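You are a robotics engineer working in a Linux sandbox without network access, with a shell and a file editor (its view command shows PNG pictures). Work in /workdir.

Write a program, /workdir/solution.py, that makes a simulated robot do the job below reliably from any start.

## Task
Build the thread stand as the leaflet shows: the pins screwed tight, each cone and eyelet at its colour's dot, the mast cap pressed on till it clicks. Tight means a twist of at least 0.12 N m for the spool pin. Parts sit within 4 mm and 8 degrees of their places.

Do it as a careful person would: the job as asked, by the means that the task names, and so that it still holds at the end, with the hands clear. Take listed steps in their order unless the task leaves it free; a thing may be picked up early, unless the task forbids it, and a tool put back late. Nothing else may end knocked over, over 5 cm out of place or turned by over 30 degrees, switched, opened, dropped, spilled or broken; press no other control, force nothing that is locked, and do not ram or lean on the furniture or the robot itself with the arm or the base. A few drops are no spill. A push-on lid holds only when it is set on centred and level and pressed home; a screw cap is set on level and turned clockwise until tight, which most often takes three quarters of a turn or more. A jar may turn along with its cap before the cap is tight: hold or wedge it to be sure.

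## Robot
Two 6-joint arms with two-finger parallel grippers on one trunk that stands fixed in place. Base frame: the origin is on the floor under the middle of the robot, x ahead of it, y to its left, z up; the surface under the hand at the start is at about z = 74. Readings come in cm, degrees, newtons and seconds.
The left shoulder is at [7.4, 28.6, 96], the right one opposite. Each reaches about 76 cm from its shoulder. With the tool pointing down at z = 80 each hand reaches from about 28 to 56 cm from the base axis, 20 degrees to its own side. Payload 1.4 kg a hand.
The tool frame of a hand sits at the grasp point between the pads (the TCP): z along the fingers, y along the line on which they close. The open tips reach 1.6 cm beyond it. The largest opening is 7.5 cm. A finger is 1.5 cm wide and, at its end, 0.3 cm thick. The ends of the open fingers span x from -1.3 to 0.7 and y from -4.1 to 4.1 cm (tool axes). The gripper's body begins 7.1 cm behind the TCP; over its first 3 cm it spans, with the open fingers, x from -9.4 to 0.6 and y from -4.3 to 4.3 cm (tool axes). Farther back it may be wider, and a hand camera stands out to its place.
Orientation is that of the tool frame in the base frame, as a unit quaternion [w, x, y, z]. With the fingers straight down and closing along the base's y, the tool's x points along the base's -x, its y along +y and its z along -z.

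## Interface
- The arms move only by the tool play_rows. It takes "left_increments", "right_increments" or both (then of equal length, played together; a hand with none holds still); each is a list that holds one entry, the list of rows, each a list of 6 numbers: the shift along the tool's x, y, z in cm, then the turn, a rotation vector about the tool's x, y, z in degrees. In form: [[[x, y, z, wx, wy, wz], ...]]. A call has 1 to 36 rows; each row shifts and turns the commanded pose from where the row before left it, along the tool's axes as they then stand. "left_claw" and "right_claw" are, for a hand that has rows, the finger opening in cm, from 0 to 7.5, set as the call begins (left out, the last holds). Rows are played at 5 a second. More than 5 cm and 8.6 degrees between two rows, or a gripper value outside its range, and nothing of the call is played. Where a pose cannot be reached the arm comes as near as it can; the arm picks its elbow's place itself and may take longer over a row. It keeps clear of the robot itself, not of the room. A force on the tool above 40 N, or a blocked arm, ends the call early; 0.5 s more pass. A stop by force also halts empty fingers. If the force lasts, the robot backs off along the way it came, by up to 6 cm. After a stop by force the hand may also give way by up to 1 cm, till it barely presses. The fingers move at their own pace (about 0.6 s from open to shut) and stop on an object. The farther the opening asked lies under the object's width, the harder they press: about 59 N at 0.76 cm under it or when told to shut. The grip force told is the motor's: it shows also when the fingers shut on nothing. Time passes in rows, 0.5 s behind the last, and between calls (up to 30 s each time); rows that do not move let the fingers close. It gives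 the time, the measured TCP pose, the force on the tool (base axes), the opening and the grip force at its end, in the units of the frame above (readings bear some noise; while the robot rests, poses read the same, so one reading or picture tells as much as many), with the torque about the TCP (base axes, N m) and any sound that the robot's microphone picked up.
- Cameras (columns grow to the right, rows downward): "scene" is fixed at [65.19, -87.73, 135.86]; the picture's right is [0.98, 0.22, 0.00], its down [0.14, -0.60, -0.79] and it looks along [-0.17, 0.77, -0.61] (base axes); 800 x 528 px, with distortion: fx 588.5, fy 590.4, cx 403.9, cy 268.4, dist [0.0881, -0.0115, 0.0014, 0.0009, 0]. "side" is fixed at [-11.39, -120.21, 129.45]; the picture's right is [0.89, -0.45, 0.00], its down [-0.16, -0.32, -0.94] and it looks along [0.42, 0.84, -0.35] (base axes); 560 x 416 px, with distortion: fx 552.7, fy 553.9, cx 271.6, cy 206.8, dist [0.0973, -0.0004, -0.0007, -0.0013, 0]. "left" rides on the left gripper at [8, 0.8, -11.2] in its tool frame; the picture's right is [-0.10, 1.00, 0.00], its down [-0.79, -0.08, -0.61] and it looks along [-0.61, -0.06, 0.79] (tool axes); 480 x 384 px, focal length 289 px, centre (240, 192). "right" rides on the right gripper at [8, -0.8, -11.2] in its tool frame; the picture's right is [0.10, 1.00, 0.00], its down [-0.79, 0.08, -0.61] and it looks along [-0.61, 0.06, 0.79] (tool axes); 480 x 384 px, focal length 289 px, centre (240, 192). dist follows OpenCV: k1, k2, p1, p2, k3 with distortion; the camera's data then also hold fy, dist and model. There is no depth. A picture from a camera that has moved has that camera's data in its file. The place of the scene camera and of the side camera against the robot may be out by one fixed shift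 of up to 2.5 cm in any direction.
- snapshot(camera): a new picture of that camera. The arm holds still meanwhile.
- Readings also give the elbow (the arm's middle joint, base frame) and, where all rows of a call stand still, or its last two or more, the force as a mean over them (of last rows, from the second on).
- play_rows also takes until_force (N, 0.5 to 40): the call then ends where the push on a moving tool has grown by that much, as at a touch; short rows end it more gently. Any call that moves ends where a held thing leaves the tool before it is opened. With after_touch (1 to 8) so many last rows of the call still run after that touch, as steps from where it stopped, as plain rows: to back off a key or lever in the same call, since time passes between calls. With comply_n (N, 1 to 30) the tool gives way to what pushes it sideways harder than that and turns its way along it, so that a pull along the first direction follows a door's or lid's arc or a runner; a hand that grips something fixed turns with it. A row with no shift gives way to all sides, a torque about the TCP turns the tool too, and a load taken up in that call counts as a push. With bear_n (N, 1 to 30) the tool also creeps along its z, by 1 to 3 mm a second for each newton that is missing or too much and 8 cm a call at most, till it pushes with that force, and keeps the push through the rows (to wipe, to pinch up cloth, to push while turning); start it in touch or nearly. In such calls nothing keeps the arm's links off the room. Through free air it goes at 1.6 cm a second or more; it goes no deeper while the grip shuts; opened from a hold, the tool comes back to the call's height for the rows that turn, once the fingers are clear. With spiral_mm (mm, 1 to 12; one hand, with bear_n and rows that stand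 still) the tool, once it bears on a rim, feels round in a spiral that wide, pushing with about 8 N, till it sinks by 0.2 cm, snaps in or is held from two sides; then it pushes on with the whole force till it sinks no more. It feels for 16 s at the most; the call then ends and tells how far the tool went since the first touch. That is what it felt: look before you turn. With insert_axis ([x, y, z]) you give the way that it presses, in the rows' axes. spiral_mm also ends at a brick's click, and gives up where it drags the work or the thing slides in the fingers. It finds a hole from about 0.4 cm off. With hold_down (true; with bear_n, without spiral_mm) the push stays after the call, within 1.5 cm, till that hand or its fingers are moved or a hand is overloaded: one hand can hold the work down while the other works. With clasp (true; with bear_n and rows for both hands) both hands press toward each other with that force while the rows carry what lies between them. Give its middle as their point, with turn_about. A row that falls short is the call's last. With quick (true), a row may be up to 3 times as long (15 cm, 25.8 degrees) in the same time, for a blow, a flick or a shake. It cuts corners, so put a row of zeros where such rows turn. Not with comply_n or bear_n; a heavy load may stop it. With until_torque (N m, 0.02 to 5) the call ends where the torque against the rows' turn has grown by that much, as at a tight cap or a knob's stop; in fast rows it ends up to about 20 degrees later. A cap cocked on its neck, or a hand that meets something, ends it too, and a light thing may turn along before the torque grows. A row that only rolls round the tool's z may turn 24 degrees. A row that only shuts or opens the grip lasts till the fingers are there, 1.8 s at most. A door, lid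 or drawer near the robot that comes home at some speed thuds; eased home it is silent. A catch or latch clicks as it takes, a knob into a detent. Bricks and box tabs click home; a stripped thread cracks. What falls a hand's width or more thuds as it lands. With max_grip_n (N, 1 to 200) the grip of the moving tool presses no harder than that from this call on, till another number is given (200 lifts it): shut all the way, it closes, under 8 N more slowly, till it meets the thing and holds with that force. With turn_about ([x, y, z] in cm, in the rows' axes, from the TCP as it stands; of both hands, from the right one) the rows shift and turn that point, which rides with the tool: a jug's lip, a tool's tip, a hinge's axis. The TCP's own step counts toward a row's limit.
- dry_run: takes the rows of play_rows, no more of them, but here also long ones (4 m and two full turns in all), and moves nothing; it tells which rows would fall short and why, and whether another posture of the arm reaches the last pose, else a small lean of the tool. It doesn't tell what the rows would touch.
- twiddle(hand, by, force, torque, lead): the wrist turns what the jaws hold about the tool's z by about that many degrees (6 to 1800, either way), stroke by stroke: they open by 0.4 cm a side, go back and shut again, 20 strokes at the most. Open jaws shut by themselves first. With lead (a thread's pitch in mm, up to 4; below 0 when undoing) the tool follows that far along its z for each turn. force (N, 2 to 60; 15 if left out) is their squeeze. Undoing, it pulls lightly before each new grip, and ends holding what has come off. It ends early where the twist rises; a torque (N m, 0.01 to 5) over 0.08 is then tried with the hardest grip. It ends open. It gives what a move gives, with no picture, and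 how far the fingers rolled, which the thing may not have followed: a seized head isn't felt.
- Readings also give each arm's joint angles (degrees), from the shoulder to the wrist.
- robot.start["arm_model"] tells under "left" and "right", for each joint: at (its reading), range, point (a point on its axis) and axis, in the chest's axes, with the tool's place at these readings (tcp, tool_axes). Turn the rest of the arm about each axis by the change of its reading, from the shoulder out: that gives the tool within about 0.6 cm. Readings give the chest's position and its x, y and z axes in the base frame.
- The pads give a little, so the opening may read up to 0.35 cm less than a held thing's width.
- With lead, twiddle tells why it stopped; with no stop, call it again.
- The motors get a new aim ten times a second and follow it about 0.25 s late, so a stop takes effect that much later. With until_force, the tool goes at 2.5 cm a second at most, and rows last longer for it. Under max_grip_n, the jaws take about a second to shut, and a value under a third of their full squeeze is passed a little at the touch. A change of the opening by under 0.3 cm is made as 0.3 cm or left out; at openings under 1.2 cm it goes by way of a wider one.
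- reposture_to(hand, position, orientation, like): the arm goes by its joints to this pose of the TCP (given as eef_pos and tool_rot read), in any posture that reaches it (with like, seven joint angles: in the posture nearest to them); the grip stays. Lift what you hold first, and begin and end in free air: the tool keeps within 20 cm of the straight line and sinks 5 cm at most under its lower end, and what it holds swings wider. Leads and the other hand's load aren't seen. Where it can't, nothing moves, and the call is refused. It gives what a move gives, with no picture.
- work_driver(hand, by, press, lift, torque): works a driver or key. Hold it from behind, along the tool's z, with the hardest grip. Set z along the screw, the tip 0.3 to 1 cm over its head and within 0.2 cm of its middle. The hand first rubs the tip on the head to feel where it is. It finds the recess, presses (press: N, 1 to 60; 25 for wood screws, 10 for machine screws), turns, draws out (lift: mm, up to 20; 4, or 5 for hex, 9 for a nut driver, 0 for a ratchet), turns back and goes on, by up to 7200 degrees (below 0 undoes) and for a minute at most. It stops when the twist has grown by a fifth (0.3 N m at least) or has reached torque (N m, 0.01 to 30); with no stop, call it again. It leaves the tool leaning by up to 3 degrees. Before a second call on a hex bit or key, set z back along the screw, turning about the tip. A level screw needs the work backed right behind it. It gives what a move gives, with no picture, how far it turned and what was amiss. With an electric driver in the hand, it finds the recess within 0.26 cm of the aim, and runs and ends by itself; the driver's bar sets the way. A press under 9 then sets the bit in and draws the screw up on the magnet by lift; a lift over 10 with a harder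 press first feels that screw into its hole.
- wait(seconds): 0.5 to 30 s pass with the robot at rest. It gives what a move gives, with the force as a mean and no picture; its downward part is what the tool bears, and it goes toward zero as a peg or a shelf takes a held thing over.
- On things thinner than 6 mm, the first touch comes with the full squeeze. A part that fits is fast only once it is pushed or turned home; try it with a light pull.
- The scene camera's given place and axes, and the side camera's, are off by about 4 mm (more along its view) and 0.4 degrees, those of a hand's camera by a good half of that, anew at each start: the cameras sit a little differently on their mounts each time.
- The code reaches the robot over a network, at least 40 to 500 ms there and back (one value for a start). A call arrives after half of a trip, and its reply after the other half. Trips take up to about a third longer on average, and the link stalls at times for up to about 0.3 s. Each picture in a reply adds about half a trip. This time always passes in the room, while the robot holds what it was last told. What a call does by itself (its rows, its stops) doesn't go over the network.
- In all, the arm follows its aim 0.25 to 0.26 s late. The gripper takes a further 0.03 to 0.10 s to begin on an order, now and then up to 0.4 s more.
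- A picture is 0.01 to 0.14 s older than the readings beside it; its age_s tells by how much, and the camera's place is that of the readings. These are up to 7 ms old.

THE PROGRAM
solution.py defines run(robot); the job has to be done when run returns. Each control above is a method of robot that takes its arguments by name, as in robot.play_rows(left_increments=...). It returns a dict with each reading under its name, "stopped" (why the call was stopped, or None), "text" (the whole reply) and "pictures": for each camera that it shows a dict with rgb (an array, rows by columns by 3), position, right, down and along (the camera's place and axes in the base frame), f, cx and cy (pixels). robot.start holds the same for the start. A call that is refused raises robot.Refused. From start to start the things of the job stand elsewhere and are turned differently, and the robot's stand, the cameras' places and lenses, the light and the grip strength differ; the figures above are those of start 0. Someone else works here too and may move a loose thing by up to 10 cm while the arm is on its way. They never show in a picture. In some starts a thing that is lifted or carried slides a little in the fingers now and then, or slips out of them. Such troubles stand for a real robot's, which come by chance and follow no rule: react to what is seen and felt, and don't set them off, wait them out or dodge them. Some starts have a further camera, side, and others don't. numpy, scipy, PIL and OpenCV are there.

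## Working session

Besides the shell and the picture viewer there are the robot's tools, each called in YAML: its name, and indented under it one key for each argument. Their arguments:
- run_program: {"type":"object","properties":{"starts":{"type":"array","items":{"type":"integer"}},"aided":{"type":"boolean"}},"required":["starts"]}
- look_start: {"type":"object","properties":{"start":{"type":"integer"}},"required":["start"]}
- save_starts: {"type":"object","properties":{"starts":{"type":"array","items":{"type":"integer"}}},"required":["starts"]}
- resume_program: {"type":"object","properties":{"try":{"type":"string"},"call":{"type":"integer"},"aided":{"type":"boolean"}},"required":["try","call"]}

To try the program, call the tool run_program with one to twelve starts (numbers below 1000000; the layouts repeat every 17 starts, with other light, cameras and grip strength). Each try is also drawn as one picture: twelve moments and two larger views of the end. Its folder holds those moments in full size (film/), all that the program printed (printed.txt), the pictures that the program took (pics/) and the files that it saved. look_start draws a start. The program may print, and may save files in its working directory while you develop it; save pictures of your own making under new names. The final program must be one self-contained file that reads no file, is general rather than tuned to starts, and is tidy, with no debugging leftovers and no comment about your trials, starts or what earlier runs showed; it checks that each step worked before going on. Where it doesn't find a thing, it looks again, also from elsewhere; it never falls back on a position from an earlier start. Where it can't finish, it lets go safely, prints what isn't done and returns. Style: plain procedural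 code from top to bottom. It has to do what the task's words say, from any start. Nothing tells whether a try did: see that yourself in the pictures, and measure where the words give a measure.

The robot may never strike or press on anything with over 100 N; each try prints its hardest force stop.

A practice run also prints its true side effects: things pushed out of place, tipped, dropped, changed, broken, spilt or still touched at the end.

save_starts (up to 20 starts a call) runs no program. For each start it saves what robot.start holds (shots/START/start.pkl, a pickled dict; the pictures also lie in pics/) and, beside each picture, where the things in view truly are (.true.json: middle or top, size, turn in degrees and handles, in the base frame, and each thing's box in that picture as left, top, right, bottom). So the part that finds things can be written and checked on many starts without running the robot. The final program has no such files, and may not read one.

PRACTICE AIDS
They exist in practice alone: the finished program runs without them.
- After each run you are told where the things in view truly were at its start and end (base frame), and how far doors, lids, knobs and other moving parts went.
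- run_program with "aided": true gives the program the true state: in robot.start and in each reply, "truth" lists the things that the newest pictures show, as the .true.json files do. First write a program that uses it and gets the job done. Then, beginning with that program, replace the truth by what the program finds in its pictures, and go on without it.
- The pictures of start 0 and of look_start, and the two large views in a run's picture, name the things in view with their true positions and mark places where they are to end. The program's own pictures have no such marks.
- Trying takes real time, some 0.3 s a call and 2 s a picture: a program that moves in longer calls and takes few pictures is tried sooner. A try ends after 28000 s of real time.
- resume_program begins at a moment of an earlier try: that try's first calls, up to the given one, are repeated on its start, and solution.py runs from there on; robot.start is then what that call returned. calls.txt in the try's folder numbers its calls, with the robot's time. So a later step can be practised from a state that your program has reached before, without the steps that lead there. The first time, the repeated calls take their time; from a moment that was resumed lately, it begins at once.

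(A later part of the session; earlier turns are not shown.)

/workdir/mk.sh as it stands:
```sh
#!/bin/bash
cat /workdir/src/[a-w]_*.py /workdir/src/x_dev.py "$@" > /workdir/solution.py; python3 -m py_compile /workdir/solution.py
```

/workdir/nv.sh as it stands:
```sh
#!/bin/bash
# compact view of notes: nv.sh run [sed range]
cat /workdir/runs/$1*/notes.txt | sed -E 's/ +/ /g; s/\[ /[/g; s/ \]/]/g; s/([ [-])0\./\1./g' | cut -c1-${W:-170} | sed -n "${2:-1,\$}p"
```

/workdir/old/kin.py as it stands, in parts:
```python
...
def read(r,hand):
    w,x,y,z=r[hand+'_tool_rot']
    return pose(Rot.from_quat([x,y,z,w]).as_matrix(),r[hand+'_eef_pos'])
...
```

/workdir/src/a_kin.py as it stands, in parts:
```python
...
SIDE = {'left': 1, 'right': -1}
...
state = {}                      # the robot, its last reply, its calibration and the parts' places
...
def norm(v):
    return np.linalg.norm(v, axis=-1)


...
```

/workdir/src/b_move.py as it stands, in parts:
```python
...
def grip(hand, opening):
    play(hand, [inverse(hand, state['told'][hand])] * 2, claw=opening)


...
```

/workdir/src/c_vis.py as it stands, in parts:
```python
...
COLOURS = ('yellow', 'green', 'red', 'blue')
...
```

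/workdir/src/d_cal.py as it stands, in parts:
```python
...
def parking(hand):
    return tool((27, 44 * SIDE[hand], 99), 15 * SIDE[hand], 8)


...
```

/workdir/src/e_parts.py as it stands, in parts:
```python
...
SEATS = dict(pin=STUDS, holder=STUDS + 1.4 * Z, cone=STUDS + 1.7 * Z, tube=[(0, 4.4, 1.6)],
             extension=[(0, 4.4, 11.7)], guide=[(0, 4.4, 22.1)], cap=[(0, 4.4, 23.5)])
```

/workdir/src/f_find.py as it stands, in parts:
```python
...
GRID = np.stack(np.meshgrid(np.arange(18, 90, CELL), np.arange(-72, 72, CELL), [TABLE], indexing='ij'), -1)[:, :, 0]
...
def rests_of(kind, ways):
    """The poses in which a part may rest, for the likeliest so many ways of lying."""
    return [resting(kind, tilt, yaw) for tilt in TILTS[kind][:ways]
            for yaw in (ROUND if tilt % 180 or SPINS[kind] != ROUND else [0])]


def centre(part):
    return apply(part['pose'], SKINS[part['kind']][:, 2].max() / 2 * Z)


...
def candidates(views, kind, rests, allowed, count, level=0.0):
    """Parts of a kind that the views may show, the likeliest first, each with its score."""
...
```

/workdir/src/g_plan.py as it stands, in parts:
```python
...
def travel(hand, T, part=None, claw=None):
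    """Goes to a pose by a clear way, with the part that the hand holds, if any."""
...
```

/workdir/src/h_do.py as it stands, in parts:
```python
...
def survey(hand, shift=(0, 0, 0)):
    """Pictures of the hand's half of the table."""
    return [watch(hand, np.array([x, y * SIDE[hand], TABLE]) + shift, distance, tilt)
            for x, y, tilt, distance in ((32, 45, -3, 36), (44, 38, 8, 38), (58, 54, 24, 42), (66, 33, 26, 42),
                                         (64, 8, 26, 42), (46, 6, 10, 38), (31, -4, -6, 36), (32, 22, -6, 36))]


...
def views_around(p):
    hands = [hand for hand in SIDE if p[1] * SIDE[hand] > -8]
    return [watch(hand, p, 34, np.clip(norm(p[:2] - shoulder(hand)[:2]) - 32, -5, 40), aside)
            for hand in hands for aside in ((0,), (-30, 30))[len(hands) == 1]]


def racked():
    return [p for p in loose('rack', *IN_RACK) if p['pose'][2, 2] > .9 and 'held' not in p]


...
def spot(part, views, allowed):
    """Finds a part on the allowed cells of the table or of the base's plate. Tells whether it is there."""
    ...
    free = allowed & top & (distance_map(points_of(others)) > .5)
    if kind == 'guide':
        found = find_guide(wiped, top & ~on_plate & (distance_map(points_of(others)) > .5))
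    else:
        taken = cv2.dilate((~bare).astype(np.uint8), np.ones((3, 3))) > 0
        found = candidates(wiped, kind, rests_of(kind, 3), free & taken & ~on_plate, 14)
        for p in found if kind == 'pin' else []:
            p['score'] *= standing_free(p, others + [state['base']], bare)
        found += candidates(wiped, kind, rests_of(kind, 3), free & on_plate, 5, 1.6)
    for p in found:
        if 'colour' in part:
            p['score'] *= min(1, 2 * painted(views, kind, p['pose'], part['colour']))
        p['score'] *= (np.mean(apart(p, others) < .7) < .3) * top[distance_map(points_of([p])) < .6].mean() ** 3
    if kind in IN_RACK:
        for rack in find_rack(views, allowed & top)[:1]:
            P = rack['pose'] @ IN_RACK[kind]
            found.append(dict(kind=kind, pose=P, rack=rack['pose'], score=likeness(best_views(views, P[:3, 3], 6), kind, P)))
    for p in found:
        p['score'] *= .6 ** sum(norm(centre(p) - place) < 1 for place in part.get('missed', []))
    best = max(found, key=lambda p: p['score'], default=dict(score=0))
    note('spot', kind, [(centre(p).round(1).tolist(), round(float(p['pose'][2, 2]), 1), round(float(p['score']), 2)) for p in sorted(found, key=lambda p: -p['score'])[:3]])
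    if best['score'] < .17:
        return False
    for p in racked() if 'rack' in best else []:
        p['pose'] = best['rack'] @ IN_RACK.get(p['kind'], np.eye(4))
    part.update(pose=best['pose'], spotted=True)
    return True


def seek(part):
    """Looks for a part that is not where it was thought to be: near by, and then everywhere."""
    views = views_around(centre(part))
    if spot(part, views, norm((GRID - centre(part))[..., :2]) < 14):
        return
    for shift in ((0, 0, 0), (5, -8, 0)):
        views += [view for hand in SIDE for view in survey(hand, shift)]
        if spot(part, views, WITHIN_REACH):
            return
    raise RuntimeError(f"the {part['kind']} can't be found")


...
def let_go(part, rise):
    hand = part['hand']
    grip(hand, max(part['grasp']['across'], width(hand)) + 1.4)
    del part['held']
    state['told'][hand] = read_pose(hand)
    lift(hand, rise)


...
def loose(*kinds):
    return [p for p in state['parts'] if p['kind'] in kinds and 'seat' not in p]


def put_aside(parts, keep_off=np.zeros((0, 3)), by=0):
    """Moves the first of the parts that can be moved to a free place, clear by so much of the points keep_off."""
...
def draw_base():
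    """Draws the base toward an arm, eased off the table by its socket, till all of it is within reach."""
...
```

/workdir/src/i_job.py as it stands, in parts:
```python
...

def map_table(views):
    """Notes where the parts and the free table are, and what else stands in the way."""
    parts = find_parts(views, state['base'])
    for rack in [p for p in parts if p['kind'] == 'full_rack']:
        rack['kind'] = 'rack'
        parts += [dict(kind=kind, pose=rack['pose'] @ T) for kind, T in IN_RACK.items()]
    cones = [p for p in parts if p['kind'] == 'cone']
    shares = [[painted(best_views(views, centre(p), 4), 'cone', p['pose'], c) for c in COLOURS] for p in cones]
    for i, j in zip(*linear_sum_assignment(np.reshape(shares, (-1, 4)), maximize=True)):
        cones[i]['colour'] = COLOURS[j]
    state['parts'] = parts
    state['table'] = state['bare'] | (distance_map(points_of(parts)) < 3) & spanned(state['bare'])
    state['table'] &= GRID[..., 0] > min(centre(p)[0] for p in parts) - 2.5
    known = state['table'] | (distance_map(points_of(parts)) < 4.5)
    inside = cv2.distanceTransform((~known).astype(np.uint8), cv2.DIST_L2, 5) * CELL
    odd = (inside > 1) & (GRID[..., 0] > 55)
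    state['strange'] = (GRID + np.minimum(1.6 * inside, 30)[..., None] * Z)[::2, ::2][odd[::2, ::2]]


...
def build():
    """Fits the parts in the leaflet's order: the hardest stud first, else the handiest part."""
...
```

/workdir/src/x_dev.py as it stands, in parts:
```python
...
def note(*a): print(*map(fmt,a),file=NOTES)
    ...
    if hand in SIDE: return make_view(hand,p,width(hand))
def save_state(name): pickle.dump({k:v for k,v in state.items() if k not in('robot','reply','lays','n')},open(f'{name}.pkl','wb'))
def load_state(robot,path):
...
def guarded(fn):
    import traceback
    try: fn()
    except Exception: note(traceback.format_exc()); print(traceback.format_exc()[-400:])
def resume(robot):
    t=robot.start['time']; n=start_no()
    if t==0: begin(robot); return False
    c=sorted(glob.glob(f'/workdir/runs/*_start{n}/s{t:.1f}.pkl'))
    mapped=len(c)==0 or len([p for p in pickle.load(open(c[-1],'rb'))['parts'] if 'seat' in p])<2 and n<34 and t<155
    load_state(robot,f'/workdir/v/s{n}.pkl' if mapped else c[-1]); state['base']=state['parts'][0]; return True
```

```bash
cd /workdir && python3 - <<'E'
p='src/h_do.py'; s=open(p).read()
s=s.replace('''        found += candidates(wiped, kind, rests_of(kind, 3), free & on_plate, 5, 1.6)
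''','''        inside = cv2.erode(on_plate.astype(np.uint8), np.ones((7, 7))) > 0
        found += [dict(p, score=.8 * p['score']) for p in candidates(wiped, kind, rests_of(kind, 3), free & inside, 5, 1.6)]
''')
s=s.replace('''    views = views_around(centre(part))
    if spot(part, views, norm((GRID - centre(part))[..., :2]) < 14):
        return
''','''    views = views_around(centre(part)) if part['pose'].any() else []
    if views and spot(part, views, norm((GRID - centre(part))[..., :2]) < 14):
        return
''')
open(p,'w').write(s)
p='src/i_job.py'; s=open(p).read()
s=s.replace('''    map_table(views)


def built''','''    map_table(views)
    if len(state['parts']) < 18:
        map_table([view for hand in SIDE for view in survey(hand, (5, -8, 0))] + [view for view, _ in sightings])
    for kind, places in SEATS.items():
        for colour in COLOURS[:len(places)]:
            if sum(p.get('colour', colour) == colour for p in loose(kind)) < (1 if kind == 'cone' else len(places)):
                part = dict(kind=kind, pose=np.zeros((4, 4)), **dict(colour=colour) if kind == 'cone' else {})
                seek(part)
                state['parts'].append(part)


def built''')
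s+='''

def clear_hands():
    """Lays down or lets go of what a hand still holds, and takes both hands away from the work."""
    for part in [p for p in state['parts'] if 'held' in p]:
        try:
            put_aside([part])
        except (RuntimeError, state['robot'].Refused):
            if 'held' in part:
                let_go(part, 8)
    if state['busy']:
        travel(state['busy'], parking(state['busy']))


def run(robot):
    begin(robot)
    try:
        get_bearings()
        draw_base()
        build()
    except (RuntimeError, robot.Refused) as trouble:
        print('Stopped:', trouble)
    clear_hands()
    left = [f'{count} x {kind}' for kind, places in SEATS.items()
            if (count := sum(not built(kind, place) for place in places))]
    left += ['a pin is not felt to be tight'] * any(p.get('slack') for p in state['parts'])
    print('Not done: ' + ', '.join(left) if left else 'The thread stand is built.')
'''
open(p,'w').write(s)
p='src/h_do.py'; s=open(p).read()
s=s.replace('''    for p in racked() if 'rack' in best else []:
''','''    if 'rack' in best and not loose('rack'):
        state['parts'].append(dict(kind='rack', pose=best['rack']))
    for p in racked() if 'rack' in best else []:
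''')
open(p,'w').write(s)
E
cat > src/t22.py <<'E'
_run=run; _begin=begin; _bearings=get_bearings
def begin(robot): state['resumed']=robot.start['time']>0 and resume(robot); state['resumed'] or _begin(robot)
def get_bearings():
    if not state['resumed']: _bearings(); grip('left',0); note('MAPPED',len(state['parts']),state['reply']['time']); save_state(f"s{state['reply']['time']:.1f}")
def run(robot): guarded(lambda:_run(robot))
E
python3 - <<'E'
p='/workdir/src/x_dev.py'; s=open(p).read()
s=s.replace("    if t==0: begin(robot); return False\n","")
s=s.replace("if k not in('robot','reply','lays','n')","if k not in('robot','reply','lays','n','resumed')")
open(p,'w').write(s)
E
./mk.sh src/t22.py
```

```text
(no output)
```

run_program:
  starts: [35,37]
  aided: true

```text
start 35: the program ran to its end; ended at 2095 s after 1270 calls; force stops 0; side effects: none; picture: runs/033_start35/film.png
truly, at the start (base frame, cm): thread stand base middle [58.3, -14.3, 76.2], turned 103.0 degrees; cone holder middle [50.9, 23.1, 76.2], turned 5.0 degrees; thread cone middle [57.3, -62.2, 79.5], turned 98.0 degrees; cone holder middle [32.5, -0.3, 76.2], turned 16.0 degrees; thread cone middle [41.9, -55.0, 79.5], turned -34.0 degrees; cone holder middle [43.1, 18.2, 76.2], turned 3.0 degrees; thread cone middle [58.8, -38.1, 79.5], turned -119.0 degrees; cone holder middle [71.9, 12.1, 76.2], turned 89.0 degrees; thread cone middle [49.4, -43.6, 79.5], turned -57.0 degrees; mast tube middle [39.1, -36.1, 81.0], turned -106.0 degrees; mast extension middle [37.4, -42.3, 81.1], turned -106.0 degrees; thread guide middle [39.4, -15.5, 74.7], turned -90.0 degrees; spool pin middle [41.1, 4.2, 74.7], turned -113.0 degrees; spool pin middle [36.4, 9.5,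 74.7], turned -52.0 degrees; spool pin middle [31.9, 15.4, 74.7], turned -20.0 degrees; spool pin middle [37.0, 29.3, 74.7], turned 168.0 degrees
truly, at the end (base frame, cm): thread stand base middle [57.0, -13.5, 76.2], turned 107.0 degrees; cone holder middle [56.6, -9.4, 79.2], turned -6.0 degrees; thread cone middle [61.4, -24.7, 82.8], turned 131.0 degrees; cone holder middle [61.3, -24.7, 79.2], turned -24.0 degrees; thread cone middle [58.9, -17.0, 82.8], turned 14.0 degrees; cone holder middle [58.9, -17.0, 79.2], turned -40.0 degrees; thread cone middle [56.6, -9.3, 82.8], turned -89.0 degrees; cone holder middle [54.3, -1.7, 79.2], turned 74.0 degrees; thread cone middle [54.3, -1.7, 82.8], turned -44.0 degrees; mast tube middle [52.8, -14.8, 81.8], turned -73.0 degrees; mast extension middle [52.8, -14.8, 92.0], turned -73.0 degrees; thread guide middle [53.2, -14.7, 96.8], turned 107.0 degrees; spool pin middle [56.6, -9.4, 79.6], turned 173.0 degrees; spool pin middle [54.3, -1.8, 79.6], turned -85.0 degrees; spool pin middle [61.3, -24.7, 79.6], turned 127.0 degrees; spool pin middle [58.9, -17.1, 79.6], turned 67.0 degrees
Not done: a pin is not felt to be tight

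start 37: the program ran to its end; ended at 2126 s after 1220 calls; force stops 0; side effects: none; picture: runs/033_start37/film.png
truly, at the start (base frame, cm): thread stand base middle [65.5, -3.3, 76.2], turned -81.0 degrees; cone holder middle [36.9, 10.1, 76.2], turned -92.0 degrees; thread cone middle [70.6, -26.2, 79.5], turned -93.0 degrees; cone holder middle [49.4, 42.5, 76.2], turned -157.0 degrees; thread cone middle [61.5, -44.5, 79.5], turned 35.0 degrees; cone holder middle [63.6, 22.2, 76.2], turned -21.0 degrees; thread cone middle [62.0, -27.0, 79.5], turned -86.0 degrees; cone holder middle [67.9, 41.0, 76.2], turned -46.0 degrees; thread cone middle [50.5, -17.4, 79.5], turned 61.0 degrees; mast tube middle [38.5, -24.7, 81.0], turned -80.0 degrees; mast extension middle [39.6, -31.0, 81.1], turned -80.0 degrees; thread guide middle [42.6, -1.0, 74.7], turned -90.0 degrees; spool pin middle [48.7, 11.8, 74.7], turned 137.0 degrees; spool pin middle [47.1, 20.1, 74.7], turned 37.0 degrees; spool pin middle [40.1, 21.3, 74.7], turned -77.0 degrees; spool pin middle [44.0, 33.1, 74.7], turned -45.0 degrees
truly, at the end (base frame, cm): thread stand base middle [54.1, -11.7, 76.2], turned -81.0 degrees; cone holder middle [52.7, -7.9, 79.2], turned -112.0 degrees; thread cone middle [51.4, 0.1, 82.8], turned -54.0 degrees; cone holder middle [51.4, 0.0, 79.2], turned 151.0 degrees; thread cone middle [52.7, -7.9, 82.8], turned 74.0 degrees; cone holder middle [55.2, -23.7, 79.2], turned -82.0 degrees; thread cone middle [54.0, -15.9, 82.8], turned -79.0 degrees; cone holder middle [54.0, -15.9, 79.2], turned -114.0 degrees; thread cone middle [55.2, -23.7, 82.8], turned 90.0 degrees; mast tube middle [58.4, -11.0, 81.8], turned -81.0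 degrees; mast extension middle [58.4, -11.0, 92.0], turned -81.0 degrees; thread guide middle [58.0, -11.1, 96.8], turned -81.0 degrees; spool pin middle [55.2, -23.7, 79.6], turned 171.0 degrees; spool pin middle [53.9, -15.8, 79.6], turned 130.0 degrees; spool pin middle [51.3, 0.0, 79.6], turned -99.0 degrees; spool pin middle [52.6, -7.9, 79.6], turned 126.0 degrees
The thread stand is built.
```

```bash
cd /workdir; cat > sv.sh <<'E'
#!/bin/bash
# summary view: only the unusual lines. sv.sh RUN_startN
cat /workdir/runs/$1*/notes.txt | sed -E 's/ +/ /g; s/\[ /[/g; s/ \]/]/g; s/([ [-])0\./\1./g; s/np.float64//g; s/array//g' | awk '/^ felt/{n=length($0); print substr($0,1,32) " ... " substr($0,n-95); next} {print}' | grep -E "${G:-^(DONE|MAPPED|spot|stand|aside|pull|DROP|stroke|Trace|Runt| !!| felt| pull)}" | cut -c1-${W:-150}
E
chmod +x sv.sh; ./sv.sh 033_start35
```

```text
MAPPED 18 141.20
stroke right 20.00 70 60 -30
 pull [.05 .06 1.04] F=[-1 -1 -10] M=[.02, -.08, .06] w=2.11 g=30
 felt 2350.00 [.03 .13 .01] [8,  ...  9, 11, 34, 22, 26, 21, 40, 22, 22, 23, 22, 22, 31, 24] F=[10 3 0] M=[-.03, .1, .24] w=2.08 g=30
DONE pin t=473.6 real=551 (([-.02, .04, .12]), 169.0, 0)
stroke left 40.00 20 5 -85
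 pull [.24 .29 .99] F=[20 -10 -12] M=[-.05, .18, .03] w=2.08 g=28
 !! 822.50 {'stopped': 'stopped in row 5 (left hand): the held thing left the tool; the commanded pose is now the measured one', 'stopped in row 5 (le
 felt 2572.50 [.19 .16 -.] [13,  ... , 20, 33, 28, 7, 18, 36, 33, 14, 23, 26, -3, 25, 38] F=[-4 1 -1] M=[-.01, -.08, .38] w=2.08 g=30
DONE pin t=841.4 real=963 (([-.05, .04, .12]), -89.0, 0)
stroke right 30.00 55 25 -65
 pull [-.25 .14 .84] F=[-4 -2 -9] M=[-.02, -.13, .06] w=2.08 g=29
 !! 1171.60 {'stopped': 'stopped in row 5 (right hand): the held thing left the tool; the commanded pose is now the measured one', 'stopped in row 5 (
 felt 3360.00 [-.2 -.05 .] [14,  ... 15, 34, 17, 26, 8, 31, 17, 34, 7, 36, 14, 31, 13, 31] F=[-14 -5 -1] M=[.01, .0, .31] w=2.08 g=30
DONE pin t=1257.1 real=1482 (([-.18, .04, .12]), 123.0, 0)
stroke right 20.00 70 45 -45
 pull [-.02 .01 .83] F=[-8 -4 -14] M=[.02, -.17, .0] w=2.13 g=31
 felt 2127.50 [.03 .02 .01] [9,  ... , 6, 9, 13, 7, 11, 9, 8, 5, 8, 7, 10, 9, 12, 26, 36, 25] F=[8 1 1] M=[.01, .08, .25] w=2.11 g=32
DONE pin t=1553.2 real=1837 (([-.2 , .04, .12]), 63.0, 0)
DONE holder t=1586.0 real=1876 (([-.18, .14, .01]), -30.0, 0)
DONE holder t=1618.3 real=1912 (([-.1 , .04, .01]), -45.0, 0)
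DONE holder t=1656.1 real=1953 (([-.12, .04, .01]), -12.0, 0)
aside holder 13.16 [72.09 12.09 76.19] [57.5 13.5 74.]
stand [([1.05, 1.1, .05, .11, .27, 3.85], .67), ([1.0, 1.12, .07, .19, -.08, 4.05], .68)]
DONE holder t=1746.8 real=2074 (([.08, .04, .01]), 75.0, 0)
DONE cone t=1789.0 real=2123 (([.06, .16, .]), 14.0, 0)
DONE cone t=1824.3 real=2166 (([.07, .2 , .]), -89.0, 0)
DONE cone t=1858.8 real=2207 (([.25, .12, .]), 131.0, 0)
DONE cone t=1893.5 real=2254 (([.08, .14, .]), -44.0, 0)
DONE tube t=1965.2 real=2402 (([.09, .03, -.05]), -73.0, 0)
DONE extension t=1996.5 real=2456 (([.09, .03, .]), -72.0, 0)
DONE guide t=2055.6 real=2546 (([.49, .23, .]), 107.0, 0)
 !! 2083.00 {'heard': 'snap'}
DONE cap t=2088.9 real=2617 None
```

View /workdir/runs/033_start35/film.png

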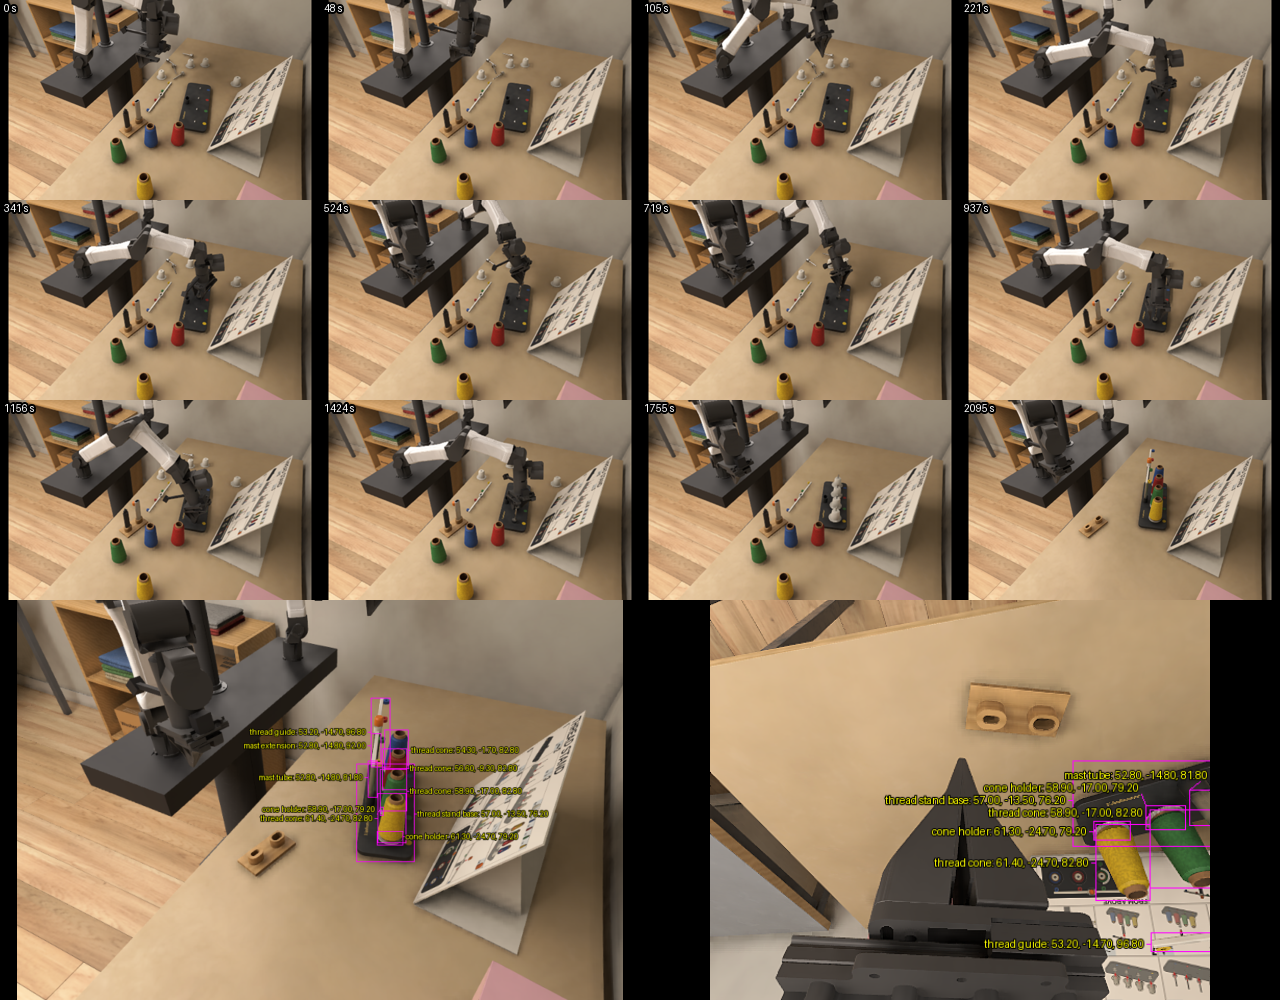

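```bash
cd /workdir && grep -h felt runs/033*/notes.txt | sed -E 's/, /,/g' | cut -c1-520; W=150 ./nv.sh 033_start35 | awk '/DONE holder t=1656/{f=1} f{print} /aside holder/{exit}' | head -70
```

```text
 felt 2350.00 [0.03 0.13 0.01] [8,6,7,8,9,8,8,4,8,6,9,8,6,6,7,6,9,7,10,10,8,10,8,10,9,10,8,11,8,11,11,8,6,8,11,13,12,11,5,10,11,10,9,7,12,8,8,9,11,34,22,26,21,40,22,22,23,22,22,31,24] F=[10  3  0] M=[-0.03,0.1,0.24] w=2.08 g=30
 felt 2572.50 [ 0.19  0.16 -0.  ] [13,7,11,10,9,9,6,8,11,9,10,11,6,5,12,10,6,8,6,10,9,9,7,6,10,8,15,4,7,7,10,10,5,11,10,7,2,10,8,10,6,8,14,6,7,11,10,30,10,21,35,28,9,20,33,28,7,18,36,33,14,23,26,-3,25,38] F=[-4  1 -1] M=[-0.01,-0.08,0.38] w=2.08 g=30
 felt 3360.00 [-0.2  -0.05  0.  ] [14,6,10,0,6,9,5,9,7,7,12,6,9,11,7,4,11,11,10,9,9,8,8,6,8,6,9,10,10,7,11,10,5,12,8,4,9,10,8,9,16,18,31,11,35,8,32,11,37,16,23,12,32,16,38,10,27,20,19,7,11,37,13,29,14,36,11,33,13,34,15,34,17,26,8,31,17,34,7,36,14,31,13,31] F=[-14  -5  -1] M=[0.01,0.0,0.31] w=2.08 g=30
 felt 2127.50 [0.03 0.02 0.01] [9,4,5,5,9,8,10,8,12,12,8,6,7,7,1,11,8,9,8,8,9,7,3,10,8,8,13,10,6,8,6,9,13,7,11,9,8,5,8,7,10,9,12,26,36,25] F=[8 1 1] M=[0.01,0.08,0.25] w=2.11 g=32
 felt 2115.00 [ 0.11 -0.05 -0.  ] [7,10,6,4,7,8,4,11,9,7,14,10,8,12,10,5,12,7,7,13,9,10,9,8,5,6,9,9,6,6,6,8,5,5,6,10,10,6,9,9,8,9,7,10,7,8,5,7,-7,7,11,7,10,9,15,26,38,32] F=[ 4 -4  1] M=[0.0,-0.06,0.32] w=2.1 g=34
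 felt 2070.00 [ 0.02 -0.02  0.01] [8,0,12,10,5,5,-2,3,7,8,8,4,8,9,6,9,8,8,4,8,6,9,7,8,10,8,6,8,7,12,6,9,6,9,11,7,7,8,7,4,10,4,26,45] F=[ 0 -1  0] M=[0.04,-0.07,0.45] w=2.07 g=31
 felt 2070.00 [-0.02 -0.01  0.01] [3,10,0,2,6,7,6,9,6,-1,4,9,5,10,11,11,6,5,10,7,10,8,10,8,8,7,8,11,13,4,9,12,-3,8,5,10,8,12,5,5,6,11,28,26] F=[6 0 1] M=[-0.07,-0.08,0.26] w=2.1 g=34
 felt 2070.00 [ 0.02 -0.12  0.01] [6,6,12,5,10,9,6,10,6,8,6,8,10,3,7,7,12,8,7,9,9,6,9,8,8,6,9,7,10,11,5,12,3,12,5,8,2,7,6,8,5,7,25,36] F=[9 1 2] M=[-0.03,0.01,0.36] w=2.1 g=34
DONE holder t=1656.1 real=1953 (array([-.12, .04, .01]), -12.0, 0)
move 7.76 True [72. 12. 76.] [56. -2. 77.] 60
 [63 reach_down t=1662]
take holder left [-. .03 .16 -. -.] .75 .47
 down [-.12 -. -.19] F=[-6 2 2] M=[.04, .03, .03] w=5.15 g=0
 [64 look_in_hand t=1672]
 held [.21 -.02 -.18 .05 .39 .18] .66
 target [-.01 .15 .02] .70 [-.03 .14 .01] 1.00
 level 5.60 [.06 -.12 5.46] 5.38 F=[-2 0 2] M
 level -.20 [1.85 -1.29 3.29] 3.97 F=[-10 7 16
 [65 look_in_hand t=1683]
 held [-.69 .06 -.14 -.86 16.12 1.44] .35
 target [-1.22 .2 -.07] .38 [-1.23 .2 -.07] .63
aside holder 13.16 [72.09 12.09 76.19] [57.5 13.5 74.]
```

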